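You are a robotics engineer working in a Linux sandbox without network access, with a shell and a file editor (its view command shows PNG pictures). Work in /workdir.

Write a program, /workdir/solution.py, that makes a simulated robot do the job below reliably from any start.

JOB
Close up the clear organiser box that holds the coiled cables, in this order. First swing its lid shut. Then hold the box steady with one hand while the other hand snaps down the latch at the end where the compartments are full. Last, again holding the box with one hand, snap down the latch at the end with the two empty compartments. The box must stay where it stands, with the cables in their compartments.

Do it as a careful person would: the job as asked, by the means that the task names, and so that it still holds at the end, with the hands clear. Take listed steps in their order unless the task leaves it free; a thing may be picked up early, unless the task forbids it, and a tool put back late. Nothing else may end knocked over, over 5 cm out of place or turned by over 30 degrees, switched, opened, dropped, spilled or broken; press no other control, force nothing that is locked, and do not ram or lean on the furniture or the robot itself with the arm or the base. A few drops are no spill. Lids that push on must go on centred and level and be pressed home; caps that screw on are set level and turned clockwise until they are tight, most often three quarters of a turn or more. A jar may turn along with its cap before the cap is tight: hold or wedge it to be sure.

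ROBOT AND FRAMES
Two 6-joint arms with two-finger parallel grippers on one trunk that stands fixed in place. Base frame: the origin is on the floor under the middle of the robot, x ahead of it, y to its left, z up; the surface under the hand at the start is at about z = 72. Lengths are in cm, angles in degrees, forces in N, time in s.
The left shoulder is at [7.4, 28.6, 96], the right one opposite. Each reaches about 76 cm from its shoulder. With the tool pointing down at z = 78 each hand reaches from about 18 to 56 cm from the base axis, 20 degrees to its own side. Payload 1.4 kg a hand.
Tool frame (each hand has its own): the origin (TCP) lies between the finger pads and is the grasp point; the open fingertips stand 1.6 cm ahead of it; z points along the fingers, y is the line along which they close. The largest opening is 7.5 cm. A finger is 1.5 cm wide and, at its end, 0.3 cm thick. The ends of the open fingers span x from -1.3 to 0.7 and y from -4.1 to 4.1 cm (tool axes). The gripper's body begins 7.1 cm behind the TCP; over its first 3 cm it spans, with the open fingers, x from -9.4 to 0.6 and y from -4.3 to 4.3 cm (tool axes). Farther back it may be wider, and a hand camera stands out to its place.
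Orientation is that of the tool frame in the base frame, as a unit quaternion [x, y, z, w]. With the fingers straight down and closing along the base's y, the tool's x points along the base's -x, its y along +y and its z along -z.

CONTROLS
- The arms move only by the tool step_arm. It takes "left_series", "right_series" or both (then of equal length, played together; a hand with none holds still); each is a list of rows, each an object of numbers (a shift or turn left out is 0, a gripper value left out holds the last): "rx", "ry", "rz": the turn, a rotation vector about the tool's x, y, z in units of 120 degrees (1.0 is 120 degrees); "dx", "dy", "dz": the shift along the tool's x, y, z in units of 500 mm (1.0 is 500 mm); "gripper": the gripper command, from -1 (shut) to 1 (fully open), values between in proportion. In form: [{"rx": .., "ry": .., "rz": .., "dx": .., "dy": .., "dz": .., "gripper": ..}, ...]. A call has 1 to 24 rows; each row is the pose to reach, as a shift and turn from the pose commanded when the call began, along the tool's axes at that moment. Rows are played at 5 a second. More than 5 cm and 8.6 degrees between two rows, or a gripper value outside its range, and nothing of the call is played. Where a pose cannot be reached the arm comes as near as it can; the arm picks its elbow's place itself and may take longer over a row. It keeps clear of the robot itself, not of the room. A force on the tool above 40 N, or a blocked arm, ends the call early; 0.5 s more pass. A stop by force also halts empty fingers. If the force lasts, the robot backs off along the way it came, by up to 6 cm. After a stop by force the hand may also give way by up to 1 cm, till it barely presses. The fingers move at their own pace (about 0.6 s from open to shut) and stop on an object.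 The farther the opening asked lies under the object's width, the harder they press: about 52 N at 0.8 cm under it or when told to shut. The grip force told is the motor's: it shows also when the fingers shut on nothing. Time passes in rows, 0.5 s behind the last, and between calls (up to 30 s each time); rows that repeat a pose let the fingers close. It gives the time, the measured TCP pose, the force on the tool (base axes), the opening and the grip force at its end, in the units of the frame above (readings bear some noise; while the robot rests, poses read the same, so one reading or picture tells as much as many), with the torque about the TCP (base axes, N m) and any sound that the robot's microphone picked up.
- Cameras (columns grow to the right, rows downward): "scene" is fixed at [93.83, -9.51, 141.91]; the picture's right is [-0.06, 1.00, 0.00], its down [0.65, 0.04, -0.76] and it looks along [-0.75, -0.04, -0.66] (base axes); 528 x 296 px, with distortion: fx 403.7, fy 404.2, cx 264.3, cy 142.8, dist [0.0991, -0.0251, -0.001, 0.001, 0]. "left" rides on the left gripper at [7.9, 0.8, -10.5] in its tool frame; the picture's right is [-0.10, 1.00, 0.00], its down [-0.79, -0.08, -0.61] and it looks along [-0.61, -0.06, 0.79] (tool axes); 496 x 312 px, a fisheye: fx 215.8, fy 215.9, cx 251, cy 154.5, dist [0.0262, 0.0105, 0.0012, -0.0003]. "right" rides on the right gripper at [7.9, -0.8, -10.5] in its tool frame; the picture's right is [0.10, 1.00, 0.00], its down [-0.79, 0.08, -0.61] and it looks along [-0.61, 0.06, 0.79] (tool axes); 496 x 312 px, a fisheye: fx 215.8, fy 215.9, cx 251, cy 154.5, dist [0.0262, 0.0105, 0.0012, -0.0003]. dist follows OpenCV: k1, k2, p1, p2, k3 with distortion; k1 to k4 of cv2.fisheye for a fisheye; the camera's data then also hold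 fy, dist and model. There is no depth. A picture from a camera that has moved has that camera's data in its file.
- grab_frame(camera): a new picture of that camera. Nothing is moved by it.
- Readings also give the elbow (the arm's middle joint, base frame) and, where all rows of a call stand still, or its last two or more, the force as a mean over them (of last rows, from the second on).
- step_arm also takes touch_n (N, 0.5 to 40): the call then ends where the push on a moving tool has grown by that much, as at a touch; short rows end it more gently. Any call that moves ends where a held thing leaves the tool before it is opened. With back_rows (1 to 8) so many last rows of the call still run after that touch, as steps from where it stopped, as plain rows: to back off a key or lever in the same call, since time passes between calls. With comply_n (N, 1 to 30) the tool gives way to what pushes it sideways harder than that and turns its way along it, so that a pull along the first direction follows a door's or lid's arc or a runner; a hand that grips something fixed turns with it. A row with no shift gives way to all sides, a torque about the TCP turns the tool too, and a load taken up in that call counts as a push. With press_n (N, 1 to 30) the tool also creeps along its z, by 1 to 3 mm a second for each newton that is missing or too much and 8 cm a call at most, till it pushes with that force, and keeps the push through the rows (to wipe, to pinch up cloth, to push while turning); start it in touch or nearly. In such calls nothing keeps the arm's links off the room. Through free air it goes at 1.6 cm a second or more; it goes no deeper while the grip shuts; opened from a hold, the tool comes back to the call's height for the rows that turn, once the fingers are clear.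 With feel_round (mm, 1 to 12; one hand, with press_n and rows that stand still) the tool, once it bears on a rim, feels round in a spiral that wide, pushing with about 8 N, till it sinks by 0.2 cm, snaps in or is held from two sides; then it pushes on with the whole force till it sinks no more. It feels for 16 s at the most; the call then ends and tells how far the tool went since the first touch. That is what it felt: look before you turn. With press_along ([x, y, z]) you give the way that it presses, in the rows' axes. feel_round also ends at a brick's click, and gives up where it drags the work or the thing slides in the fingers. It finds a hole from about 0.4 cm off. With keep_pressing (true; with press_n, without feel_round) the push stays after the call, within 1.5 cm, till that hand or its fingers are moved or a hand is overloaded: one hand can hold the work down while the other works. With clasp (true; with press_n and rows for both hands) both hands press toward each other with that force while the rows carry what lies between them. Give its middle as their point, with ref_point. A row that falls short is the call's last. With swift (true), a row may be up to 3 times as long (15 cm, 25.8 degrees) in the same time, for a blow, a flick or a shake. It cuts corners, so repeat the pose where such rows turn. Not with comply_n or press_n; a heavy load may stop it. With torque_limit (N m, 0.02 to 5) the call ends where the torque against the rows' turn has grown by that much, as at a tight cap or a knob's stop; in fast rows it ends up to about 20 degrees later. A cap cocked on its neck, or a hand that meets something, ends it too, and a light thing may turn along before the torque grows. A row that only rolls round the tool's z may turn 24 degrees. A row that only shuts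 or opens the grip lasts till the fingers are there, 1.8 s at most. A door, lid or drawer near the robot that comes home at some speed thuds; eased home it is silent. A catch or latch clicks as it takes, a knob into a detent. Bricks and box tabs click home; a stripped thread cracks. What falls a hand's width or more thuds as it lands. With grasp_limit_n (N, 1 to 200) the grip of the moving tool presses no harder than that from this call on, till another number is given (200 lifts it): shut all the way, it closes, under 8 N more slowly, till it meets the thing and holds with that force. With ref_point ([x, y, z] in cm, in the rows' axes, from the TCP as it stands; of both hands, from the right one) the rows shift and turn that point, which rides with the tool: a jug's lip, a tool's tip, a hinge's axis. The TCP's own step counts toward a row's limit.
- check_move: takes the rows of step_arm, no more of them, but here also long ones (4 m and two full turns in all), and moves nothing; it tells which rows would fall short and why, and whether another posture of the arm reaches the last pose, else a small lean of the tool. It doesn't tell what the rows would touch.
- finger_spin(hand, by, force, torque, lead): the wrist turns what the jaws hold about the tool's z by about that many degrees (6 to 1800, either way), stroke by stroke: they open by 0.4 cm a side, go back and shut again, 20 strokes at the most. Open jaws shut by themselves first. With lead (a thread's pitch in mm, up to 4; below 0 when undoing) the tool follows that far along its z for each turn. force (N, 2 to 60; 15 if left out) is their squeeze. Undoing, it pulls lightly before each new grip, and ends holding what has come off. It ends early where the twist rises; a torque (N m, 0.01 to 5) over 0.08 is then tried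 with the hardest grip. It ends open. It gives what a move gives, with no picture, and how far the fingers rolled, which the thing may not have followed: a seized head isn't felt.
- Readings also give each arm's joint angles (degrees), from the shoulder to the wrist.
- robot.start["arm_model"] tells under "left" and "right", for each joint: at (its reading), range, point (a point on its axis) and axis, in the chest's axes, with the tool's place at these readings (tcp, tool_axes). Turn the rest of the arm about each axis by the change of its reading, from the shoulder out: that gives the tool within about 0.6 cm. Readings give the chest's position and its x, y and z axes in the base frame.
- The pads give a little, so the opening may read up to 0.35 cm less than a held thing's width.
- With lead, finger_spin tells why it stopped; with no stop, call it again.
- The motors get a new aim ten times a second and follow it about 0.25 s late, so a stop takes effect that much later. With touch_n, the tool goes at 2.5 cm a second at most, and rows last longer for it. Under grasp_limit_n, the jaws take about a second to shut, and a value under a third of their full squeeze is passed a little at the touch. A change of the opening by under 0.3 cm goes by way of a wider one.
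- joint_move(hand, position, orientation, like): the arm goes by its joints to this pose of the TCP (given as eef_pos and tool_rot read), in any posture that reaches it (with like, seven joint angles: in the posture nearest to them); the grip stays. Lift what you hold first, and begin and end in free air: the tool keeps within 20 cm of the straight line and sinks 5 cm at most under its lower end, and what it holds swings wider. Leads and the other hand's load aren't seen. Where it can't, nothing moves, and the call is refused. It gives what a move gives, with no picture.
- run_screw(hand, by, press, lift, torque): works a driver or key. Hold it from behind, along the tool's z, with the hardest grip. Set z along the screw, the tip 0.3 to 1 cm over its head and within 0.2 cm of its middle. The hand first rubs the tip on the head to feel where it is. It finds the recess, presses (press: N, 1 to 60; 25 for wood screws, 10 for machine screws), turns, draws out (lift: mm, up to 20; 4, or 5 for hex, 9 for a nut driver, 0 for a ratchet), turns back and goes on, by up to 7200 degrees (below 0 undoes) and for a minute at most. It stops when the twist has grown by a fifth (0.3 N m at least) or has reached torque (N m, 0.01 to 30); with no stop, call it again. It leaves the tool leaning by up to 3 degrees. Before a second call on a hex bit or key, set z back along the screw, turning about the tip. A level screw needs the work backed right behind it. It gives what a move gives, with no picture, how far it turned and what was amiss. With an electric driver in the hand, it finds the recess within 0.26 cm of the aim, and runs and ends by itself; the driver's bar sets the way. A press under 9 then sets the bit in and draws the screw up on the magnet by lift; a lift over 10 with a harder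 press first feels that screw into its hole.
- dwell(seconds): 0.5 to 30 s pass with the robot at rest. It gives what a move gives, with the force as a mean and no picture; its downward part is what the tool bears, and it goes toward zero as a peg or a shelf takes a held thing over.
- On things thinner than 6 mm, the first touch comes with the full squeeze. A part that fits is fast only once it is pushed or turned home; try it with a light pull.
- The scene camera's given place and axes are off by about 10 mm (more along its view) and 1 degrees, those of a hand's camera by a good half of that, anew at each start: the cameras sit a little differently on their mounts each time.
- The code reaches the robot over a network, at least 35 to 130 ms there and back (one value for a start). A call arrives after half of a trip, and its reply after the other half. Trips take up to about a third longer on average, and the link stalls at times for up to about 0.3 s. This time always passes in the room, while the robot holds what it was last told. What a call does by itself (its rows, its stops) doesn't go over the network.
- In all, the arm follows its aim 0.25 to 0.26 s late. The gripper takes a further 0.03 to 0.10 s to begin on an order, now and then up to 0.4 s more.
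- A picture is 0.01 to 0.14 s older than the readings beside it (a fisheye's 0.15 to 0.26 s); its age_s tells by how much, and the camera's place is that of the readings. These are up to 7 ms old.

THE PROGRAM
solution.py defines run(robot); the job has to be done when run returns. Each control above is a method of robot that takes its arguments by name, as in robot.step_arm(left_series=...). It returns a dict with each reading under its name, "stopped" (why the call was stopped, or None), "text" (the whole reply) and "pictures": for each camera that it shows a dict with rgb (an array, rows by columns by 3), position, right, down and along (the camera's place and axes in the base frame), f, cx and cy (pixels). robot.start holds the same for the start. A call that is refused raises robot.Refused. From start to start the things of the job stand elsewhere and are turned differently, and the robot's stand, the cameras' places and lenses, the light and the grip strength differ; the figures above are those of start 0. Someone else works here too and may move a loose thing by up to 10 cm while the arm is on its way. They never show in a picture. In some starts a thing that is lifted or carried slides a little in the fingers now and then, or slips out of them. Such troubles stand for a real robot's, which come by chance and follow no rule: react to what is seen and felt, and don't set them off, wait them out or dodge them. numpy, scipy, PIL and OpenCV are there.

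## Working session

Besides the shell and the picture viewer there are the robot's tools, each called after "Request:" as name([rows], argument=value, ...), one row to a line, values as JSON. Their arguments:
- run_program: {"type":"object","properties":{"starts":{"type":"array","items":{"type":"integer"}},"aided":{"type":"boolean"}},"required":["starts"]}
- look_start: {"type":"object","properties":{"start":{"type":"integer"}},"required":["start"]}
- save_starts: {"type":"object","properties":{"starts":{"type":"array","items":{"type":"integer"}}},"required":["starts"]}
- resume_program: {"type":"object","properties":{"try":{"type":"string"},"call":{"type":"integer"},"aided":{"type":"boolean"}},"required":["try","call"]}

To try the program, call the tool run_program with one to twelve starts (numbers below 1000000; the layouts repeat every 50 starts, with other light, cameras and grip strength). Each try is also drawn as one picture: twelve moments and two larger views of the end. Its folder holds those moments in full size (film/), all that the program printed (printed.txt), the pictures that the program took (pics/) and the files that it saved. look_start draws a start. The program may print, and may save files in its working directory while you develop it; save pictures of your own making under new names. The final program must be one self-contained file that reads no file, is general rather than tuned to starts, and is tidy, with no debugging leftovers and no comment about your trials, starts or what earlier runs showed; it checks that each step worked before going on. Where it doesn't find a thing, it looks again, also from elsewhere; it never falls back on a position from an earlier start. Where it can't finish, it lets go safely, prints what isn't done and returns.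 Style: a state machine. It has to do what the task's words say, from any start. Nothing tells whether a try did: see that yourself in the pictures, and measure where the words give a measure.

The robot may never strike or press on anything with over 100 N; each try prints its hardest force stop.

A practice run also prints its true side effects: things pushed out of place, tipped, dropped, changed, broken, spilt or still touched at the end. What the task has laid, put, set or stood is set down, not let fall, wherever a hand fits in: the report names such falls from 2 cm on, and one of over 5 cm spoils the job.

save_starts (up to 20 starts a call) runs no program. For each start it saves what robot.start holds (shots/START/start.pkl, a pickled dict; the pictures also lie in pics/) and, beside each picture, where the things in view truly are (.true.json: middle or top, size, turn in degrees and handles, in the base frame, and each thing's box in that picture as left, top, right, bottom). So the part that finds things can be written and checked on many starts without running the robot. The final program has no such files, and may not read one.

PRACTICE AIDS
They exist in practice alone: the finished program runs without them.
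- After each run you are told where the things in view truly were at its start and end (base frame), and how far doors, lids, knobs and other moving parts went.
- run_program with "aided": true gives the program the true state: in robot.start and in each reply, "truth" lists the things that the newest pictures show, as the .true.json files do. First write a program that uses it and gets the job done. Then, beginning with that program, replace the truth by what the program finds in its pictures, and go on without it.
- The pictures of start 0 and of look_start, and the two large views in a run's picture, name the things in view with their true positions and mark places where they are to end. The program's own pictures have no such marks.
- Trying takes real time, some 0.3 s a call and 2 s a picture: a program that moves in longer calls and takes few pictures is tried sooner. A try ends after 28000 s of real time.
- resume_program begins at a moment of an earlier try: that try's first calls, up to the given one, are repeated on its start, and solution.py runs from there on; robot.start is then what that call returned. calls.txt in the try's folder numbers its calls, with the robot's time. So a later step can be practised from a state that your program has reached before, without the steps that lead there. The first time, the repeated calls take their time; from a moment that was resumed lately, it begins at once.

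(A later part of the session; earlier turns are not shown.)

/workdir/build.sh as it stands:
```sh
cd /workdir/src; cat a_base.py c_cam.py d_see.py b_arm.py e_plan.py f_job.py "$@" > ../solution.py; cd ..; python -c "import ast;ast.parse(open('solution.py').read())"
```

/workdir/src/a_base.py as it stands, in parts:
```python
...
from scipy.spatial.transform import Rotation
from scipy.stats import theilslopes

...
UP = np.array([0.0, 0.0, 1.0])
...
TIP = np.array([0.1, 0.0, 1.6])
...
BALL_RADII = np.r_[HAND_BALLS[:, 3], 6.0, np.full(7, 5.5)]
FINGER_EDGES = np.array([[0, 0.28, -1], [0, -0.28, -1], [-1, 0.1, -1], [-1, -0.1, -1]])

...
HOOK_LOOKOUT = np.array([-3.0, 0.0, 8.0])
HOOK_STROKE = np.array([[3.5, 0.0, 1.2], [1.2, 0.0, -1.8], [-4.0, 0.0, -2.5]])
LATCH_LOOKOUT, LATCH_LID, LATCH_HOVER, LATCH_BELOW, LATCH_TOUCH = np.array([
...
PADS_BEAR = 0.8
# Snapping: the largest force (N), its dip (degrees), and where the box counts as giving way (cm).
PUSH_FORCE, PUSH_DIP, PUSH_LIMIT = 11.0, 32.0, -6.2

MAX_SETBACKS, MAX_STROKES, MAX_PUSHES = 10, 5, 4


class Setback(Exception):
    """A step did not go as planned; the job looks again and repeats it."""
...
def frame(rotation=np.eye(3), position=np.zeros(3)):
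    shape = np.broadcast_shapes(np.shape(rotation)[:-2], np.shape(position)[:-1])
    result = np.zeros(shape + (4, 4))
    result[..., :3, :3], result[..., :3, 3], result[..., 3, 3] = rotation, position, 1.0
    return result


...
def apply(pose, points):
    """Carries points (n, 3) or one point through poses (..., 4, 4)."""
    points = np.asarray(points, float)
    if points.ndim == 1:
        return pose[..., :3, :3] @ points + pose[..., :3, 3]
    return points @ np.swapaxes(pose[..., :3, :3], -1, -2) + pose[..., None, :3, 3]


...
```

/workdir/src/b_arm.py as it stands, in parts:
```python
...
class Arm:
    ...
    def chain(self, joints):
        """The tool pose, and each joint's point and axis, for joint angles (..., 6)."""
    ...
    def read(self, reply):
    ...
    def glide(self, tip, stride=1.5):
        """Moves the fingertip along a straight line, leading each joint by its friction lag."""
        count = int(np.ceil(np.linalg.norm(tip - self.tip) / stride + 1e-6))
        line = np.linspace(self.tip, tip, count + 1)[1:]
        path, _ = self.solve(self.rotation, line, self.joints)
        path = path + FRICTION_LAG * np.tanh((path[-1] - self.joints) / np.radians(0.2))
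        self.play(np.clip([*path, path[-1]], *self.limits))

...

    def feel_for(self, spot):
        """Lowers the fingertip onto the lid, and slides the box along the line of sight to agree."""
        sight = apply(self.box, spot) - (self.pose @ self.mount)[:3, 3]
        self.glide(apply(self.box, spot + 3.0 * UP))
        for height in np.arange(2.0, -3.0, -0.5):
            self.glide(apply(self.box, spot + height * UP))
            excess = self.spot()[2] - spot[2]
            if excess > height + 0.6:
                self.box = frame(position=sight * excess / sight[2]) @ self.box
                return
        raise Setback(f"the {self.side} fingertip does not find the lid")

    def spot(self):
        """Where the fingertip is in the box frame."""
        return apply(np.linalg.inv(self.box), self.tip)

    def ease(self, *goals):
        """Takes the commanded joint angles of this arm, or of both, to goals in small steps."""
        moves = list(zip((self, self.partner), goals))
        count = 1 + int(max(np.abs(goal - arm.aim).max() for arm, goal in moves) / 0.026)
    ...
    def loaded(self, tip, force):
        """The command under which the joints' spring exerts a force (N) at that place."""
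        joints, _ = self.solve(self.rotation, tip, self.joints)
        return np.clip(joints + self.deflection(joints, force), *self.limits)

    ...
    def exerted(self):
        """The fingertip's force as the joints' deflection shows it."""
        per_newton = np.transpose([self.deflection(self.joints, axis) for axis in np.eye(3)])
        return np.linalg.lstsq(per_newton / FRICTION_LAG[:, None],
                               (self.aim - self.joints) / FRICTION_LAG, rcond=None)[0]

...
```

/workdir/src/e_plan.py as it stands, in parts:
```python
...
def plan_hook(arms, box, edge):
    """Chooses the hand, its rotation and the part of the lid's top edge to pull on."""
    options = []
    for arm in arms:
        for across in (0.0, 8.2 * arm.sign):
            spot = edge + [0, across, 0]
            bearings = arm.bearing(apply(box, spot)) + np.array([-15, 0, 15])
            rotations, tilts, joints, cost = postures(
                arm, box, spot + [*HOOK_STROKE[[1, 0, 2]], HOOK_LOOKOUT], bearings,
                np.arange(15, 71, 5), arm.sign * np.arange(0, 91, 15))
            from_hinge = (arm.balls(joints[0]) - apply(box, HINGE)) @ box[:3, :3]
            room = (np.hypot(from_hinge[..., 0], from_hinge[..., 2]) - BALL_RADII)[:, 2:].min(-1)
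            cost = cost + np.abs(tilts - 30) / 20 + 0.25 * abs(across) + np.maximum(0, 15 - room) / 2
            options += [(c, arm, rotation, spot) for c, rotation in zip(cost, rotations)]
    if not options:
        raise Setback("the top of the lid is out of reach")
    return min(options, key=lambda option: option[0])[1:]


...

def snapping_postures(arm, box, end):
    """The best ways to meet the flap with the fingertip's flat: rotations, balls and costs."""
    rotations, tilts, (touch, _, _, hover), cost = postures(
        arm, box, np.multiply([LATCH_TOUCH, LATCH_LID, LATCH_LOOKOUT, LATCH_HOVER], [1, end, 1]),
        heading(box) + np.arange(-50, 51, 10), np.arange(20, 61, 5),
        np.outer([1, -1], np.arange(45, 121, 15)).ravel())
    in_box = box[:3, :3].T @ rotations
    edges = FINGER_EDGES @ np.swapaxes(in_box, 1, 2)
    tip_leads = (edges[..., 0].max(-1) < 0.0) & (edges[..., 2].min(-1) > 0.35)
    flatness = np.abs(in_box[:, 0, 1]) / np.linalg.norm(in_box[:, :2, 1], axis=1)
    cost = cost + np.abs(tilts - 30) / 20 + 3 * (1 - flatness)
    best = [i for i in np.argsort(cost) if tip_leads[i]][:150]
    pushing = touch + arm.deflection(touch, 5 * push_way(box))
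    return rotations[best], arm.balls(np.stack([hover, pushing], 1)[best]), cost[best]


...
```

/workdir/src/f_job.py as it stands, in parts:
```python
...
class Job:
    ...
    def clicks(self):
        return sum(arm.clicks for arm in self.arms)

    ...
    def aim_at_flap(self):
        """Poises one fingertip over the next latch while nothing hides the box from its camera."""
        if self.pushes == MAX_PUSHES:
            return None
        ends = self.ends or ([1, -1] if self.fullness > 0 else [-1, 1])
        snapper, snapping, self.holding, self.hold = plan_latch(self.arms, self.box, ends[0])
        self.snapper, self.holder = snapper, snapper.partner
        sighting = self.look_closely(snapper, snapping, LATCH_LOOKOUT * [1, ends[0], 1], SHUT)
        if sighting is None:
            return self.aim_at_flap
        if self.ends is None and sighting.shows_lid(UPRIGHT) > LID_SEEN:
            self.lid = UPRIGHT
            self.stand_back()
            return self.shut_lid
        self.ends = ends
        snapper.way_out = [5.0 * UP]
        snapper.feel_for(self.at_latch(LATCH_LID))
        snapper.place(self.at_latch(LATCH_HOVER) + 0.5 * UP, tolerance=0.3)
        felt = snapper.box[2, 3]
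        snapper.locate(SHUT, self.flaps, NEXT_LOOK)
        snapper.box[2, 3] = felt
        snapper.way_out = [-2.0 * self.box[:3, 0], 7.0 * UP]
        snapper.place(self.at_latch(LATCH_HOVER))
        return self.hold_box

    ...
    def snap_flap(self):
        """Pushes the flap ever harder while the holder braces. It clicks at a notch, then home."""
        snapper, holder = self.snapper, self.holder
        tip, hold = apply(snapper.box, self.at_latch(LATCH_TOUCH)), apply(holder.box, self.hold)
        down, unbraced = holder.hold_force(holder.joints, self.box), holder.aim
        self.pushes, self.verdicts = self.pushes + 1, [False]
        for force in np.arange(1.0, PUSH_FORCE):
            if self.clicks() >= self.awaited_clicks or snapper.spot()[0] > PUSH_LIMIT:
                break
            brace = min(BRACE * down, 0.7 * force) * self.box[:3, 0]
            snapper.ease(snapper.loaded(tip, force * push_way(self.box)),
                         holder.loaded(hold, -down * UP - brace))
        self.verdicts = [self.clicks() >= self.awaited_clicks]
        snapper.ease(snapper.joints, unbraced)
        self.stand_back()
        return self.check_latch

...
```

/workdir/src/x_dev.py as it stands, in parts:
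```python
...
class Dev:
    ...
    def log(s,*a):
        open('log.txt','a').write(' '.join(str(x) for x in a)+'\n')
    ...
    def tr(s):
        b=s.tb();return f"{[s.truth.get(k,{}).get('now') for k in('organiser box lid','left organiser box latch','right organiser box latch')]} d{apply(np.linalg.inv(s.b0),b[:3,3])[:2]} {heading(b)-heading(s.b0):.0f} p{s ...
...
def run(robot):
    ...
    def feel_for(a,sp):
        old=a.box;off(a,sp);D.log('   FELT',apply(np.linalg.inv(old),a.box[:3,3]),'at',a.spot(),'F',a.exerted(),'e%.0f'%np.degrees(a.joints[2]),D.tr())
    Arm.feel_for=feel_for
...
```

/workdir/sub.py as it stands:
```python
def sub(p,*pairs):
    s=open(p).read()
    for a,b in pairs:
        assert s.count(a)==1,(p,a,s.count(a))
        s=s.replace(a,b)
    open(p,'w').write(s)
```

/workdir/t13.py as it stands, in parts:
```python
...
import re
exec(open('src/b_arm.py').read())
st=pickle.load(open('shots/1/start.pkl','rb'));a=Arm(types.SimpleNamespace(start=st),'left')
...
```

```bash
cd /workdir; export OMP_NUM_THREADS=1 OPENBLAS_NUM_THREADS=1; python - <<'E'
from sub import sub
sub('src/a_base.py',
("HOOK_STROKE = np.array([[3.5, 0.0, 1.2], [1.2,","HOOK_STROKE = np.array([[3.5, 0.0, 4.0], [3.3, 0.0, 1.0], [1.2,"),
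("FINGER_EDGES =","TIP_CORNERS = np.array([[x, y, z] for x, z in ((0.55, 1.6), (-0.95, 1.05)) for y in (-0.27, 0.27)])\nFINGER_EDGES ="),
("from scipy.stats","from scipy.special import softmax\nfrom scipy.stats"))
sub('src/e_plan.py',
("HOOK_STROKE[[1, 0, 2]]","HOOK_STROKE[[2, 0, 3]]"),
('''def snapping_postures(''','''def leading_point(in_box):
    """The part of the fingertip that meets a flap first: its shift to the side and its height."""
    corners = (TIP_CORNERS - TIP) @ np.swapaxes(in_box, -1, -2)
    point = (softmax(corners[..., :1] / 0.15, axis=-2) * corners).sum(-2)
    return point[..., 1], point[..., 2] - corners[..., 2].min(-1)


def snapping_postures('''),
("""    flatness = np.abs(in_box""","""    tip_leads &= leading_point(in_box)[1] < 0.55
    flatness = np.abs(in_box"""))
sub('src/f_job.py',
("""        snapper.box[2, 3] = felt
""","""        snapper.box[2, 3] = felt
        aside = leading_point(self.box[:3, :3].T @ snapping)[0] + DRIFT * snapper.sign
        snapper.box = snapper.box @ frame(position=[0.0, -aside, 0.0])
"""))
sub('src/a_base.py',("PUSH_FORCE, PUSH_DIP, PUSH_LIMIT = 11.0, 32.0, -6.2\n","PUSH_FORCE, PUSH_DIP, PUSH_LIMIT = 11.0, 32.0, -6.2\n# Under load a fingertip drifts this far (cm) toward its own arm's side.\nDRIFT = 0.2\n"))
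E
python plan_test.py 16 17 19 20 37 32 6 1 0 14 15 7 3 38
```

```text
16 62,1,-15 R b41 t60 r-90 e56 v0 | L b-40 t40 r-120 e87 / R b76 t45 r-50 e54 (-0,3) F5 g5 gap3 l-8.2 | L b-10 t45 r-105 e103 / R b87 t40 r0 e59 (-3,6) F7 g7 gap4 r-8.1 13s
17 61,-4,-15 R b37 t50 r-90 e56 v0 | L b-40 t40 r-120 e88 / R b44 t35 r0 e60 (-3,3) F6 g6 gap3 l-8.0 | L b-30 t30 r-120 e77 / R b81 t40 r0 e68 (-0,6) F7 g7 gap3 r-8.2 14s
19 68,-4,-15 R b29 t60 r-75 e58 v-8 | L b-50 t45 r60 e74 / R b70 t40 r-50 e55 (-3,0) F5 g4 gap2 l-8.7 | L b-0 t50 r-75 e78 / R b79 t45 r-50 e61 (-0,6) F6 g6 gap2 r-8.2 12s
20 62,-0,-15 R b39 t60 r-90 e62 v0 | L b-40 t40 r-120 e88 / R b92 t45 r-50 e60 (-3,3) F6 g5 gap4 l-8.0 | L b0 t30 r-90 e82 / R b83 t45 r-30 e64 (2,6) F6 g6 gap2 r-8.1 13s
37 60,4,-15 L b-10 t55 r90 e61 v0 | L b-40 t40 r-120 e98 / R b96 t45 r-50 e57 (-3,3) F6 g5 gap4 l-8.0 | L b-10 t40 r-105 e110 / R b72 t40 r-0 e58 (2,6) F6 g6 gap7 l-8.0 14s
32 49,15,-15 L b-4 t30 r90 e77 v0 | R b50 t50 r-90 e66 / L b-27 t5 r-0 e61 (2,6) F11 g11 gap6 l-7.4 | R b50 t45 r-60 e100 / L b-23 t10 r0 e69 (2,3) F10 g9 gap3 l-7.8 16s
6 49,7,-15 L b-11 t30 r90 e63 v0 | L b-40 t30 r-120 e122 / R b102 t45 r-50 e62 (2,6) F6 g6 gap6 l-7.4 | L b0 t30 r-90 e129 / R b64 t25 r0 e63 (4,6) F8 g8 gap5 l-7.8 19s
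1 48,16,-15 L b-3 t30 r90 e82 v0 | R b50 t50 r-90 e63 / L b-26 t5 r-0 e67 (2,6) F11 g11 gap6 l-7.4 | R b50 t45 r-60 e99 / L b-22 t5 r0 e65 (2,3) F11 g10 gap4 l-7.8 16s
0 47,-15,-15 R b31 t30 r-90 e88 v0 | L b-40 t30 r-120 e104 / R b33 t5 r0 e68 (2,0) F12 g9 gap6 r-8.0 | L b-20 t40 r105 e81 / R b41 t5 r-0 e73 (4,6) F12 g12 gap7 r-8.1 18s
14 54,-4,30 L b-60 t40 r90 e61 v0 | R b10 t30 r120 e118 / L b-104 t35 r0 e67 (4,6) F8 g8 gap8 r-7.9 | R b40 t30 r120 e89 / L b-112 t45 r30 e64 (-0,3) F7 g6 gap6 r-7.3 19s
15 55,0,30 L b-56 t40 r90 e65 v0 | R b0 t30 r105 e110 / L b-55 t25 r0 e66 (4,6) F8 g8 gap5 r-7.9 | R b40 t35 r120 e87 / L b-108 t40 r30 e63 (-0,3) F7 g6 gap6 r-7.2 18s
7 41,9,-15 R b57 t30 r-90 e69 v0 | L b-40 t30 r-120 e144 / R b106 t25 r-50 e66 (4,3) F8 g7 gap6 l-7.4 | R b50 t40 r-60 e123 / L b-34 t5 r0 e67 (4,3) F11 g10 gap6 l-7.8 21s
3 54,2,-15 R b45 t45 r-90 e64 v0 | L b-40 t30 r-120 e106 / R b94 t40 r-50 e61 (2,3) F6 g6 gap5 r-7.3 | L b0 t30 r-90 e109 / R b57 t30 r0 e65 (4,6) F7 g7 gap5 l-7.8 18s
38 50,-12,-15 R b33 t30 r-90 e76 v0 | L b-40 t35 r-120 e107 / R b37 t5 r0 e60 (-0,0) F12 g9 gap6 r-8.1 | L b-20 t40 r105 e86 / R b44 t10 r0 e68 (4,6) F10 g10 gap7 r-8.1 19s
```

```bash
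cd /workdir; sh build.sh x_dev.py
```

```text
(no output)
```

Request:
run_program(starts=[169,70,65,57,53,116], aided=true)

```text
start 169: the program ran to its end; ended at 327 s after 201 calls; force stops 0; side effects: none; picture: runs/034_start169/film.png
truly, at the start (base frame, cm): organiser box lid middle [74.0, -5.6, 81.3], turned to 86.2 degrees (shut 0.0, open 200.0); clear organiser box middle [67.3, -3.8, 73.3], turned -105.0 degrees; right bench drawer middle [31.5, -24.2, 59.3], slid to 0.0 (shut 0.0, open 36.0); coiled ivory cable small plug middle [61.9, -3.3, 73.4], turned 161.0 degrees
truly, at the end (base frame, cm): organiser box lid middle [67.9, -3.6, 75.3], turned to -0.0 degrees (shut 0.0, open 200.0); clear organiser box middle [67.8, -3.6, 73.3], turned -106.0 degrees; right organiser box latch middle [60.1, -7.3, 74.4], turned to 0.0 degrees (shut 0.0, open 110.0); right white pillow middle [22.9, -73.2, 79.4]; red cable middle [69.0, -44.5, 72.2]
truly, parts that move: organiser box lid turns from 0 (shut) to 200 (open) degrees: 86.2 at the start, -0 to 88.3 on the way, -0 at the end; right bench drawer slides from 0 (shut) to 360 (open) mm: 0 at the start, 0 to 0 on the way, 0 at the end; fan speed dial turns from 0 (shut) to 240 (open) degrees: 0 at the start, 0 to 0 on the way, 0 at the end; right organiser box latch turns from 0 (shut) to 110 (open) degrees: 88 at the start, 0 to 88 on the way, 0 at the end; socket switch turns from -7 (shut) to 7 (open) degrees: -7 at the start, -7 to -7 on the way, -7 at the end; left bench drawer slides from 0 (shut) to 360 (open) mm: 0 at the start, 0 to 0 on the way, 0 at the end; left organiser box latch turns from 0 (shut) to 110 (open) degrees: 88 at the start, -0 to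 88 on the way, 0 at the end
Setback: the latch has not snapped
The box is closed up.

start 70: the program ran to its end; ended at 211 s after 127 calls; force stops 0; side effects: none; picture: runs/034_start70/film.png
truly, at the start (base frame, cm): organiser box lid middle [68.5, -2.1, 81.3], turned to 86.3 degrees (shut 0.0, open 200.0); clear organiser box middle [61.7, -0.3, 73.3], turned -105.0 degrees; coiled ivory cable small plug middle [56.3, 0.3, 74.0], turned 159.0 degrees; front left coiled white cable wide plug middle [59.1, 7.6, 73.4], turned 14.0 degrees; front left coiled white cable middle [60.7, 6.7, 72.7]; coiled ivory cable middle [58.8, 0.7, 72.8]; front left coiled white cable small plug middle [62.5, 8.3, 73.4], turned 19.0 degrees; coiled ivory cable wide plug middle [60.4, -0.5, 73.5], turned -172.0 degrees
truly, at the end (base frame, cm): organiser box lid middle [62.3, -0.6, 75.3], turned to -0.0 degrees (shut 0.0, open 200.0); clear organiser box middle [62.1, -0.6, 73.3], turned -105.0 degrees; right organiser box latch middle [54.5, -4.3, 74.4], turned to 0.0 degrees (shut 0.0, open 110.0); red cable middle [65.5, -48.0, 72.2]; right white pillow middle [19.4, -76.8, 79.4]
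truly, parts that move: organiser box lid turns from 0 (shut) to 200 (open) degrees: 86.3 at the start, -0 to 86.3 on the way, -0 at the end; right bench drawer slides from 0 (shut) to 360 (open) mm: 0 at the start, 0 to 0 on the way, 0 at the end; left bench drawer slides from 0 (shut) to 360 (open) mm: 0 at the start, 0 to 0 on the way, 0 at the end; right organiser box latch turns from 0 (shut) to 110 (open) degrees: 88 at the start, -0 to 89.2 on the way, 0 at the end; left organiser box latch turns from 0 (shut) to 110 (open) degrees: 0 at the start, 0 to 0 on the way, 0 at the end
The box is closed up.

start 65: the program ran to its end; ended at 210 s after 128 calls; force stops 0; side effects: none; picture: runs/034_start65/film.png
truly, at the start (base frame, cm): organiser box lid middle [60.8, 3.4, 81.3], turned to 86.4 degrees (shut 0.0, open 200.0); clear organiser box middle [54.8, -0.1, 73.3], turned -60.0 degrees; front left coiled white cable wide plug middle [47.4, 3.5, 73.4], turned 59.0 degrees; front left coiled white cable small plug middle [49.2, 6.5, 73.3], turned 64.0 degrees; front left coiled white cable middle [49.1, 4.1, 72.7]; back left coiled white cable small plug middle [52.0, 8.0, 73.4], turned 153.0 degrees; coiled ivory cable small plug middle [50.5, -3.6, 73.5], turned -154.0 degrees; back left coiled white cable middle [54.3, 7.7, 72.7]; back left coiled white cable wide plug middle [55.2, 6.0, 73.7], turned 156.0 degrees; coiled ivory cable middle [52.0, -1.5, 72.7]; coiled ivory cable wide plug middle [53.7, -1.0, 73.3], turned -123.0 degrees; back middle coiled white cable small plug middle [57.8, 3.9, 73.5], turned 69.0 degrees; back middle coiled white cable wide plug middle [56.8, 0.5, 73.4], turned 73.0 degrees; back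 middle coiled white cable middle [58.0, 1.5, 72.8]
truly, at the end (base frame, cm): organiser box lid middle [55.5, 0.0, 75.3], turned to -0.0 degrees (shut 0.0, open 200.0); clear organiser box middle [55.4, -0.1, 73.3], turned -61.0 degrees; left organiser box latch middle [47.0, 1.6, 74.4], turned to 0.0 degrees (shut 0.0, open 110.0); right bench drawer middle [44.4, -39.9, 59.3], slid to 0.0 (shut 0.0, open 36.0); back left coiled white cable small plug middle [52.7, 8.2, 73.5], turned 150.0 degrees; front left coiled white cable small plug middle [50.3, 6.8, 73.4], turned 54.0 degrees
truly, parts that move: organiser box lid turns from 0 (shut) to 200 (open) degrees: 86.4 at the start, -0 to 86.4 on the way, -0 at the end; left bench drawer slides from 0 (shut) to 360 (open) mm: 0 at the start, 0 to 0 on the way, 0 at the end; right bench drawer slides from 0 (shut) to 360 (open) mm: 0 at the start, 0 to 0 on the way, 0 at the end; socket switch turns from -7 (shut) to 7 (open) degrees: -7 at the start, -7 to -7 on the way, -7 at the end; fan switch turns from -7 (shut) to 7 (open) degrees: 7 at the start, 7 to 7 on the way, 7 at the end; fan speed dial turns from 0 (shut) to 240 (open) degrees: 0 at the start, 0 to 0 on the way, 0 at the end; left organiser box latch turns from 0 (shut) to 110 (open) degrees: 88 at the start, -0 to 88 on the way, 0 at the end; right organiser box latch turns from 0 (shut) to 110 (open) degrees: 88 at the start, 0 to 88 on the way, 0 at the end
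The box is closed up.

start 57: the program ran to its end; ended at 207 s after 117 calls; force stops 0; side effects: none; picture: runs/034_start57/film.png
truly, at the start (base frame, cm): organiser box lid middle [47.4, 6.9, 81.3], turned to 86.1 degrees (shut 0.0, open 200.0); clear organiser box middle [40.7, 8.7, 73.3], turned -105.0 degrees; front left coiled white cable wide plug middle [38.1, 16.4, 73.4], turned 16.0 degrees; coiled ivory cable small plug middle [35.3, 9.2, 73.5], turned 160.0 degrees; front left coiled white cable middle [39.7, 15.6, 72.7]; front left coiled white cable small plug middle [41.6, 17.2, 73.3], turned 16.0 degrees; coiled ivory cable middle [37.7, 9.6, 72.7]; coiled ivory cable wide plug middle [39.3, 8.8, 73.3], turned -166.0 degrees; back left coiled white cable small plug middle [44.4, 16.3, 73.5], turned 111.0 degrees; back middle coiled white cable wide plug middle [42.5, 7.8, 73.3], turned 25.0 degrees; back left coiled white cable wide plug middle [45.3, 12.8, 73.4], turned 114.0 degrees; back middle coiled white cable small plug middle [45.3, 9.5, 73.5], turned 31.0 degrees; back left coiled white cable middle [45.9, 14.5, 72.7]; back middle coiled white cable middle [44.1, 7.5, 72.7]
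truly, at the end (base frame, cm): organiser box lid middle [41.8, 8.3, 75.3], turned to -0.0 degrees (shut 0.0, open 200.0); clear organiser box middle [41.7, 8.4, 73.3], turned -105.0 degrees; left organiser box latch middle [37.0, 15.5, 74.4], turned to 0.0 degrees (shut 0.0, open 110.0); right organiser box latch middle [34.0, 4.7, 74.4], turned to 0.0 degrees (shut 0.0, open 110.0); red cable middle [58.4, -48.0, 72.2]; front left coiled white cable small plug middle [43.0, 16.8, 73.4], turned 6.0 degrees; front left coiled white cable wide plug middle [39.2, 15.9, 73.4], turned 19.0 degrees; front left coiled white cable middle [40.7, 15.4, 72.7]; back left coiled white cable small plug middle [45.5, 16.1, 73.4], turned 107.0 degrees; back left coiled white cable middle [46.8, 14.2, 72.7]; back left coiled white cable wide plug middle [46.4, 12.5, 73.4], turned 116.0 degrees; red cable small plug middle [64.1, -49.8, 72.7], turned 160.0 degrees; coiled ivory cable small plug middle [36.3, 9.0, 73.5], turned 160.0 degrees; coiled ivory cable middle [38.7, 9.3, 72.7]; coiled ivory cable wide plug middle [40.3, 8.6, 73.3], turned -166.0 degrees; back middle coiled white cable small plug middle [46.5, 9.1, 73.3], turned 25.0 degrees
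truly, parts that move: organiser box lid turns from 0 (shut) to 200 (open) degrees: 86.1 at the start, -0 to 86.1 on the way, -0 at the end; right bench drawer slides from 0 (shut) to 360 (open) mm: 0 at the start, 0 to 0 on the way, 0 at the end; left bench drawer slides from 0 (shut) to 360 (open) mm: 0 at the start, 0 to 0 on the way, 0 at the end; right organiser box latch turns from 0 (shut) to 110 (open) degrees: 88 at the start, -0 to 88 on the way, 0 at the end; left organiser box latch turns from 0 (shut) to 110 (open) degrees: 88 at the start, 0 to 88 on the way, 0 at the end
The box is closed up.

start 53: the program ran to its end; ended at 231 s after 133 calls; force stops 0; side effects: none; picture: runs/034_start53/film.png
truly, at the start (base frame, cm): organiser box lid middle [60.8, 0.6, 81.3], turned to 86.3 degrees (shut 0.0, open 200.0); clear organiser box middle [54.1, 2.4, 73.3], turned -105.0 degrees; front left coiled white cable wide plug middle [51.5, 10.1, 73.4], turned 16.0 degrees; coiled ivory cable small plug middle [48.6, 2.9, 73.5], turned 161.0 degrees; front left coiled white cable middle [53.1, 9.4, 72.7]; coiled ivory cable middle [51.1, 3.3, 72.7]; front left coiled white cable small plug middle [54.8, 11.0, 73.4], turned 20.0 degrees; coiled ivory cable wide plug middle [52.7, 2.4, 73.3], turned -167.0 degrees; back left coiled white cable small plug middle [58.1, 10.8, 73.3], turned 90.0 degrees; back middle coiled white cable wide plug middle [55.9, 1.4, 73.3], turned 28.0 degrees; back left coiled white cable wide plug middle [58.6, 6.4, 73.9], turned 109.0 degrees; back left coiled white cable middle [59.2, 8.1, 72.7]; back middle coiled white cable middle [57.5, 1.2, 72.8]; back middle coiled white cable small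 plug middle [59.1, 3.0, 73.5], turned 21.0 degrees
truly, at the end (base frame, cm): organiser box lid middle [54.8, 2.2, 75.3], turned to -0.0 degrees (shut 0.0, open 200.0); clear organiser box middle [54.6, 2.2, 73.3], turned -104.0 degrees; left organiser box latch middle [49.8, 9.2, 74.4], turned to 0.0 degrees (shut 0.0, open 110.0); right organiser box latch middle [47.0, -1.6, 74.4], turned to 0.0 degrees (shut 0.0, open 110.0); red cable middle [65.5, -48.0, 72.2]; front left coiled white cable wide plug middle [52.0, 9.8, 73.3], turned 21.0 degrees; front left coiled white cable small plug middle [55.8, 10.7, 73.4], turned 9.0 degrees; front left coiled white cable middle [53.5, 9.2, 72.7]
truly, parts that move: organiser box lid turns from 0 (shut) to 200 (open) degrees: 86.3 at the start, -0 to 86.3 on the way, -0 at the end; right bench drawer slides from 0 (shut) to 360 (open) mm: 0 at the start, 0 to 0 on the way, 0 at the end; left bench drawer slides from 0 (shut) to 360 (open) mm: 0 at the start, 0 to 0 on the way, 0 at the end; left organiser box latch turns from 0 (shut) to 110 (open) degrees: 88 at the start, -0 to 88 on the way, 0 at the end; right organiser box latch turns from 0 (shut) to 110 (open) degrees: 88 at the start, -0 to 88 on the way, 0 at the end
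The box is closed up.

start 116: the program ran to its end; ended at 210 s after 131 calls; force stops 0; side effects: none; picture: runs/034_start116/film.png
truly, at the start (base frame, cm): organiser box lid middle [69.0, -0.5, 81.3], turned to 86.5 degrees (shut 0.0, open 200.0); clear organiser box middle [62.2, 1.3, 73.3], turned -105.0 degrees; coiled ivory cable small plug middle [56.7, 1.7, 73.5], turned 163.0 degrees; right bench drawer middle [28.0, -20.7, 59.3], slid to 0.0 (shut 0.0, open 36.0); front left coiled white cable wide plug middle [59.6, 8.9, 73.4], turned 18.0 degrees; coiled ivory cable middle [59.2, 2.3, 72.7]; coiled ivory cable wide plug middle [60.8, 1.0, 73.4], turned -169.0 degrees
truly, at the end (base frame, cm): organiser box lid middle [62.6, 1.1, 75.3], turned to -0.0 degrees (shut 0.0, open 200.0); clear organiser box middle [62.4, 1.1, 73.3], turned -105.0 degrees; right organiser box latch middle [54.8, -2.7, 74.4], turned to 0.0 degrees (shut 0.0, open 110.0); right white pillow middle [19.4, -69.7, 79.4]; red cable middle [65.5, -40.9, 72.2]; red cable small plug middle [71.2, -42.7, 72.7], turned 160.0 degrees
truly, parts that move: organiser box lid turns from 0 (shut) to 200 (open) degrees: 86.5 at the start, -0 to 86.5 on the way, -0 at the end; right bench drawer slides from 0 (shut) to 360 (open) mm: 0 at the start, 0 to 0 on the way, 0 at the end; left organiser box latch turns from 0 (shut) to 110 (open) degrees: 88 at the start, 0 to 88 on the way, 0 at the end; left bench drawer slides from 0 (shut) to 360 (open) mm: 0 at the start, 0 to 0 on the way, 0 at the end; right organiser box latch turns from 0 (shut) to 110 (open) degrees: 88 at the start, -0 to 88 on the way, 0 at the end
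The box is closed up.
```

```bash
cd /workdir; python pt.py 034; python lg.py 034 | grep -E "##|!!|END|poor"; grep -h BULGE runs/034*/log.txt | awk '{printf "%s ",$2}'
```

```text
034/116 l t35 e86 fold 0.0 z0.97 | first z1.01 | last 0° u-7.49 dv+0.04 z1.01 F0.2,-0.2 | n 1 OK slide 0.0
034/116 l t35 e94 fold 16.0 z0.90 | first z1.00 | last 14° u-7.06 dv+0.54 z0.68 F5.2,-2.7 | n 7 OK slide 0.0
034/169 l t55 e92 fold 16.0 z0.91 | first z0.97 | last 16° u-7.50 dv+0.02 z0.97 F0.3,-0.3 | n 1 FAIL slide 0.0
034/169 l t45 e80 fold 16.0 z0.94 | first z0.93 | last 14° u-7.15 dv+0.31 z0.82 F3.1,-2.0 | n 5 OK slide 0.2
034/169 l t50 e82 fold 26.9 z0.98 | first z1.37 | last 13° u-6.95 dv+0.20 z1.38 F6.0,-4.1 | n 6 OK slide 0.0
034/53 l t35 e114 fold 16.0 z0.91 | first z0.93 | last 13° u-7.32 dv+0.09 z0.86 F2.9,-1.6 | n 4 OK slide 0.0
034/53 l t30 e110 fold 16.0 z0.98 | first z1.07 | last 13° u-7.10 dv+0.32 z0.88 F3.6,-2.2 | n 5 OK slide 0.0
034/57 l t30 e146 fold 88.0 z0.95 | first z0.95 | last 88° u-7.42 dv+0.02 z0.95 F0.2,-0.3 | n 1 FAIL slide 0.0
034/57 r t40 e113 fold 16.0 z0.77 | first z0.76 | last 14° u-7.18 dv-0.22 z0.73 F3.5,-1.8 | n 5 OK slide 0.1
034/65 r t30 e110 fold 16.0 z0.82 | first z0.92 | last 12° u-7.38 dv-0.36 z0.65 F4.9,-2.2 | n 7 OK slide 0.0
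034/65 r t30 e85 fold 0.0 z0.92 | first z1.00 | last 0° u-7.54 dv-0.08 z1.00 F0.2,-0.1 | n 1 OK slide 0.0
034/70 l t40 e94 fold None z1.08 | first z0.96 | last -1° u-6.85 dv+0.67 z0.75 F3.3,-1.5 | n 5 FAIL slide 0.0
034/70 l t30 e85 fold 16.0 z0.72 | first z1.20 | last 13° u-7.10 dv+0.05 z1.18 F3.7,-2.8 | n 5 OK slide 0.0
#### 034_start116
  END 209.6 [0, 0, 0] d[0.24 -0.14] 0 p-1,-9,-20
#### 034_start169
  !! the latch has not snapped
  END 327.4 [0, 0, 0] d[0.43 0.32] -1 p-7,-14,-16
#### 034_start53
  END 230.8 [0, 0, 0] d[0.53 -0.06] 1 p-2,-9,-11
#### 034_start57
  END 206.9 [0, 0, 0] d[1.04 -0.03] 0 p-4,-6,-10
#### 034_start65
  END 209.7 [0, 0, 0] d[0.52 -0.3 ] -1 p-3,-25,-10
#### 034_start70
  END 211.4 [0, 0, 0] d[0.46 -0.19] 0 p-3,-9,-4
0.25 0.39 0.63 0.60 0.35 0.87 0.20 0.30 0.25 0.15 0.30 0.25 0.35 0.20 0.25 
```

```bash
cd /workdir; for r in 034_start65 034_start116 034_start169; do echo $r; grep -E "^==|FELT|press" runs/$r/log.txt | sed -E 's/^ +//' | awk '{n=$1=="=="?$2"@"$3:$1 substr($2,1,1); match($0,/ p[-0-9,]*/); p=substr($0,RSTART+2,RLENGTH-2); match($0,/d\[[^]]*\]/); d=substr($0,RSTART,RLENGTH); gsub(/ +/," ",d); if(p!=last||d!=ld)printf "%s %s %s; ",n,p,(d!=ld?d:""); last=p;ld=d}'; echo; done
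```

```text
034_start65
prepare@16.3  d[-0. 0.]; survey@20.1 0,0,0 ; shut_lid@54.9 0,-6,-3 d[ 0.07 -0.27]; FELT[ -1,-10,-5 d[ 0.38 -0.34]; aim_at_flap@101.3 -2,-10,-6 d[ 0.3 -0.29]; fold_flap@115.5 -2,-10,-7 ; pressr -2,-12,-7 ; pressr -2,-12,-8 ; pressr -2,-13,-8 ; pressr -2,-13,-8 d[ 0.25 -0.38]; FELT[ -3,-16,-9 d[ 0.43 -0.25]; fold_flap@188.6 -3,-25,-10 d[ 0.52 -0.3 ]; 
034_start116
prepare@15.7  d[0. 0.]; survey@19.4 0 ; shut_lid@37.1 0,0,0 ; shut_lid@53.9 0,0,-4 ; pressl 0,0,-6 ; FELT[ -1,-1,-16 d[ 0.24 -0.14]; aim_at_flap@100.0 0,-1,-20 d[ 0.12 -0.07]; pressr 0,-1,-20 d[ 0.03 -0.1 ]; pressr -1,-1,-20 d[ 0.12 -0.07]; fold_flap@121.6 -1,-2,-20 d[ 0.15 -0.17]; pressr -1,-3,-19 d[ 0.12 -0.07]; snap_flap@131.5 -1,-3,-20 ; FELT[ -1,-5,-20 d[ 0.24 -0.14]; aim_at_flap@167.8 -1,-6,-20 ; fold_flap@181.7 -1,-7,-20 ; pressl -1,-8,-20 ; pressr -1,-9,-20 ; 
034_start169
prepare@16.6  d[0. 0.]; shut_lid@37.6 0,0,0 ; shut_lid@54.8 -1,-1,0 d[0.62 0.39]; FELT[ -1,-2,0 d[0.62 0.38]; aim_at_flap@98.8 -1,-2,0 d[0.5 0.46]; pressr -1,-3,0 ; pressr -1,-3,-1 d[0.69 0.51]; fold_flap@119.9 -3,-5,-3 d[0.72 0.41]; pressl -3,-6,-3 ; prepare@152.5  ; survey@156.9 -3,-6,-3 ; FELT[ -3,-7,-3 d[0.84 0.34]; aim_at_flap@207.8 -3,-7,-4 d[0.72 0.41]; pressr -3,-7,-5 ; fold_flap@221.9 -3,-8,-5 ; pressl -4,-8,-5 ; pressl -6,-11,-7 d[0.53 0.35]; pressr -6,-11,-8 ; aim_at_flap@275.8 -7,-13,-13 d[0.43 0.32]; pressr -7,-13,-14 ; pressl -7,-13,-15 ; pressl -7,-14,-15 ; pressl -7,-14,-16 ; 
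```

```bash
cd /workdir; python - <<'E'
from sub import sub
s=open('src/b_arm.py').read()
a=s.index('    def feel_for(');b=s.index('    def spot(')
s=s[:a]+'''    def feel_for(self, spot):
        """Touches a spot of the lid, and slides self.box along the line of sight to that height.

        The last of the way slants as the joints yield, so that the touch does not drag the box.
        """
        goal = apply(self.box, spot)
        sight = goal - (self.pose @ self.mount)[:3, 3]
        yielded = apply(self.chain(self.loaded(goal, UP))[0], TIP) - goal
        slant = yielded / yielded[2] - UP
        for height in np.arange(2.6, -2.5, -0.4):
            self.glide(goal + height * UP + min(height - 0.5, 0.8) * slant)
            found = self.tip[2] - goal[2]
            if found > height + 0.5 and height < 2.0:
                self.box = frame(position=found * sight / sight[2]) @ self.box
                self.glide(self.tip + UP + 0.3 * slant)
                return
        raise Setback(f"the {self.side} fingertip does not find the lid")

'''+s[b:]
open('src/b_arm.py','w').write(s)
sub('src/f_job.py',
("""        self.pushes, self.verdicts = self.pushes + 1, [False]
        for force in np.arange(1.0, PUSH_FORCE):
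            if self.clicks() >= self.awaited_clicks or snapper.spot()[0] > PUSH_LIMIT:
                break
""","""        self.pushes, self.verdicts = self.pushes + 1, [False]
        heard = self.clicks()
        for force in np.arange(1.0, SNAP_FORCE if heard >= self.awaited_clicks else PUSH_FORCE):
            if self.clicks() > max(heard, 1) or snapper.spot()[0] > PUSH_LIMIT:
                break
"""))
sub('src/a_base.py',
("""# Snapping: the largest force (N), its dip (degrees), and where the box counts as giving way (cm).
PUSH_FORCE, PUSH_DIP, PUSH_LIMIT = 11.0, 32.0, -6.2""","""# Snapping: an ample and the largest force (N), its dip (degrees), where the box gives way (cm).
SNAP_FORCE, PUSH_FORCE, PUSH_DIP, PUSH_LIMIT = 7.0, 11.0, 32.0, -6.2"""))
sub('src/x_dev.py',("""old=a.box;off(a,sp);D.log('   FELT',apply(np.linalg.inv(old),a.box[:3,3]),'at',a.spot(),'F',a.exerted(),'e%.0f'%np.degrees(a.joints[2]),D.tr())""",
"""old=a.box;og=a.glide;T=[];t0=D.tr()
        def g(t,*x):
            og(t,*x);T.append('%.1f/%.2f'%(apply(np.linalg.inv(old),t)[2]-sp[2],a.tip[2]-t[2]));g.F=(getattr(g,'F',[0,0])[1],(apply(np.linalg.inv(old),a.tip),a.exerted()@old[:3,:3]))
        a.glide=g
        try:off(a,sp)
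        finally:del a.glide;D.log('   steps',*T,t0)
        D.log('   FELT',apply(np.linalg.inv(old),a.box[:3,3]),'at',*g.F[0],'e%.0f'%np.degrees(a.joints[2]),D.tr())"""))
E
sh build.sh x_dev.py; sed -n '/def snap_flap/,/def check_latch/p' src/f_job.py
```

```text
    def snap_flap(self):
        """Pushes the flap ever harder while the holder braces. It clicks at a notch, then home."""
        snapper, holder = self.snapper, self.holder
        tip, hold = apply(snapper.box, self.at_latch(LATCH_TOUCH)), apply(holder.box, self.hold)
        down, unbraced = holder.hold_force(holder.joints, self.box), holder.aim
        self.pushes, self.verdicts = self.pushes + 1, [False]
        heard = self.clicks()
        for force in np.arange(1.0, SNAP_FORCE if heard >= self.awaited_clicks else PUSH_FORCE):
            if self.clicks() > max(heard, 1) or snapper.spot()[0] > PUSH_LIMIT:
                break
            brace = min(BRACE * down, 0.7 * force) * self.box[:3, 0]
            snapper.ease(snapper.loaded(tip, force * push_way(self.box)),
                         holder.loaded(hold, -down * UP - brace))
        self.verdicts = [self.clicks() >= self.awaited_clicks]
        snapper.ease(snapper.joints, unbraced)
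        self.stand_back()
        return self.check_latch

    def check_latch(self):
```

Request:
run_program(starts=[115,166,132], aided=true)

```text
start 115: the program ran to its end; ended at 214 s after 135 calls; force stops 0; side effects: none; picture: runs/035_start115/film.png
truly, at the start (base frame, cm): organiser box lid middle [60.8, 3.4, 81.3], turned to 86.4 degrees (shut 0.0, open 200.0); clear organiser box middle [54.8, -0.1, 73.3], turned -60.0 degrees; front left coiled white cable wide plug middle [47.4, 3.5, 73.4], turned 59.0 degrees; front left coiled white cable small plug middle [49.2, 6.5, 73.3], turned 64.0 degrees; front left coiled white cable middle [49.1, 4.1, 72.7]; back left coiled white cable small plug middle [52.0, 8.0, 73.4], turned 153.0 degrees; coiled ivory cable small plug middle [50.5, -3.6, 73.5], turned -154.0 degrees; back left coiled white cable middle [54.3, 7.7, 72.7]; back left coiled white cable wide plug middle [55.2, 6.0, 73.7], turned 156.0 degrees; coiled ivory cable middle [52.0, -1.5, 72.7]; coiled ivory cable wide plug middle [53.7, -1.0, 73.3], turned -123.0 degrees; back middle coiled white cable small plug middle [57.8, 3.9, 73.5], turned 69.0 degrees; back middle coiled white cable wide plug middle [56.8, 0.5, 73.4], turned 73.0 degrees; back middle coiled white cable middle [58.0, 1.5, 72.8]
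truly, at the end (base frame, cm): organiser box lid middle [55.2, 0.0, 75.3], turned to -0.0 degrees (shut 0.0, open 200.0); clear organiser box middle [55.0, -0.1, 73.3], turned -60.0 degrees; right bench drawer middle [44.4, -39.9, 59.3], slid to 0.0 (shut 0.0, open 36.0); back left coiled white cable small plug middle [52.3, 8.1, 73.5], turned 151.0 degrees; front left coiled white cable small plug middle [49.7, 6.7, 73.3], turned 60.0 degrees
truly, parts that move: organiser box lid turns from 0 (shut) to 200 (open) degrees: 86.4 at the start, -0 to 86.4 on the way, -0 at the end; left bench drawer slides from 0 (shut) to 360 (open) mm: 0 at the start, 0 to 0 on the way, 0 at the end; right bench drawer slides from 0 (shut) to 360 (open) mm: 0 at the start, 0 to 0 on the way, 0 at the end; left organiser box latch turns from 0 (shut) to 110 (open) degrees: 88 at the start, -0 to 88 on the way, 0 at the end; socket switch turns from -7 (shut) to 7 (open) degrees: -7 at the start, -7 to -7 on the way, -7 at the end; right organiser box latch turns from 0 (shut) to 110 (open) degrees: 88 at the start, 88 to 88 on the way, 88 at the end
The box is closed up.

start 166: the program ran to its end; ended at 223 s after 141 calls; force stops 0; side effects: none; picture: runs/035_start166/film.png
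truly, at the start (base frame, cm): organiser box lid middle [69.0, -0.5, 81.3], turned to 86.5 degrees (shut 0.0, open 200.0); clear organiser box middle [62.2, 1.3, 73.3], turned -105.0 degrees; coiled ivory cable small plug middle [56.7, 1.7, 73.5], turned 163.0 degrees; front left coiled white cable wide plug middle [59.6, 8.9, 73.4], turned 18.0 degrees; right bench drawer middle [28.0, -20.7, 59.3], slid to 0.0 (shut 0.0, open 36.0); front left coiled white cable middle [61.2, 8.3, 72.7]; coiled ivory cable middle [59.2, 2.3, 72.7]; front left coiled white cable small plug middle [63.2, 9.8, 73.4], turned 13.0 degrees
truly, at the end (base frame, cm): organiser box lid middle [62.7, 1.1, 75.3], turned to -0.0 degrees (shut 0.0, open 200.0); clear organiser box middle [62.6, 1.1, 73.3], turned -105.0 degrees; right organiser box latch middle [54.9, -2.7, 74.4], turned to 0.0 degrees (shut 0.0, open 110.0); right white pillow middle [19.4, -69.7, 79.4]; red cable middle [65.5, -40.9, 72.2]; red cable small plug middle [71.2, -42.7, 72.7], turned 160.0 degrees
truly, parts that move: organiser box lid turns from 0 (shut) to 200 (open) degrees: 86.5 at the start, -0 to 86.5 on the way, -0 at the end; right bench drawer slides from 0 (shut) to 360 (open) mm: 0 at the start, 0 to 0 on the way, 0 at the end; left bench drawer slides from 0 (shut) to 360 (open) mm: 0 at the start, 0 to 0 on the way, 0 at the end; right organiser box latch turns from 0 (shut) to 110 (open) degrees: 88 at the start, -0 to 99.3 on the way, 0 at the end; left organiser box latch turns from 0 (shut) to 110 (open) degrees: 88 at the start, 0 to 88 on the way, 0 at the end
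The box is closed up.

start 132: the program ran to its end; ended at 381 s after 218 calls; force stops 0; side effects: coil plug a was pushed out of place; picture: runs/035_start132/film.png
truly, at the start (base frame, cm): organiser box lid middle [55.2, 13.3, 81.3], turned to 86.3 degrees (shut 0.0, open 200.0); clear organiser box middle [48.4, 15.1, 73.3], turned -105.0 degrees; coiled ivory cable small plug middle [43.0, 15.7, 73.6], turned 160.0 degrees; front left coiled white cable wide plug middle [45.9, 22.8, 73.4], turned 18.0 degrees; front left coiled white cable middle [47.4, 22.0, 72.7]; coiled ivory cable middle [45.4, 16.1, 72.7]; front left coiled white cable small plug middle [49.2, 23.7, 73.4], turned 19.0 degrees; coiled ivory cable wide plug middle [47.0, 15.3, 73.3], turned -166.0 degrees; back left coiled white cable small plug middle [52.2, 22.7, 73.5], turned 109.0 degrees; back middle coiled white cable wide plug middle [50.2, 14.3, 73.3], turned 23.0 degrees; back left coiled white cable wide plug middle [53.0, 19.1, 73.6], turned 113.0 degrees; back left coiled white cable middle [53.6, 21.0, 72.7]; back middle coiled white cable small plug middle [53.2, 15.8, 73.4], turned 27.0 degrees; back middle coiled white cable middle [51.8, 13.9, 72.7]
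truly, at the end (base frame, cm): organiser box lid middle [46.4, 12.3, 75.3], turned to -0.0 degrees (shut 0.0, open 200.0); clear organiser box middle [46.2, 12.3, 73.3], turned -90.0 degrees; right organiser box latch middle [39.8, 6.7, 74.4], turned to 0.0 degrees (shut 0.0, open 110.0); front left coiled white cable small plug middle [45.1, 20.8, 73.4], turned 26.0 degrees; front left coiled white cable wide plug middle [41.9, 18.9, 73.3], turned 37.0 degrees; back left coiled white cable small plug middle [48.0, 20.9, 73.5], turned 119.0 degrees; front left coiled white cable middle [43.5, 18.8, 72.7]; back left coiled white cable middle [49.7, 19.3, 72.7]; back left coiled white cable wide plug middle [49.8, 17.5, 73.3], turned 131.0 degrees; coiled ivory cable small plug middle [40.9, 11.4, 73.5], turned 175.0 degrees; coiled ivory cable middle [43.1, 12.4, 72.7]; right white pillow middle [19.4, -69.7, 79.4]; coiled ivory cable wide plug middle [44.8, 12.2, 73.3], turned -150.0 degrees; back middle coiled white cable small plug middle [50.9, 14.2, 73.3], turned 36.0 degrees; back middle coiled white cable wide plug middle [48.2, 11.9, 73.3], turned 39.0 degrees; red cable middle [65.5, -41.0, 72.2]
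truly, parts that move: organiser box lid turns from 0 (shut) to 200 (open) degrees: 86.3 at the start, -0 to 86.3 on the way, -0 at the end; right bench drawer slides from 0 (shut) to 360 (open) mm: 0 at the start, 0 to 0 on the way, 0 at the end; left organiser box latch turns from 0 (shut) to 110 (open) degrees: 88 at the start, 0 to 88 on the way, 0 at the end; left bench drawer slides from 0 (shut) to 360 (open) mm: 0 at the start, 0 to 0 on the way, 0 at the end; right organiser box latch turns from 0 (shut) to 110 (open) degrees: 92.3 at the start, -0 to 92.3 on the way, 0 at the end
Setback: the latch has not snapped
Setback: the right fingertip stays 1.5 cm off its place
The box is closed up.
```

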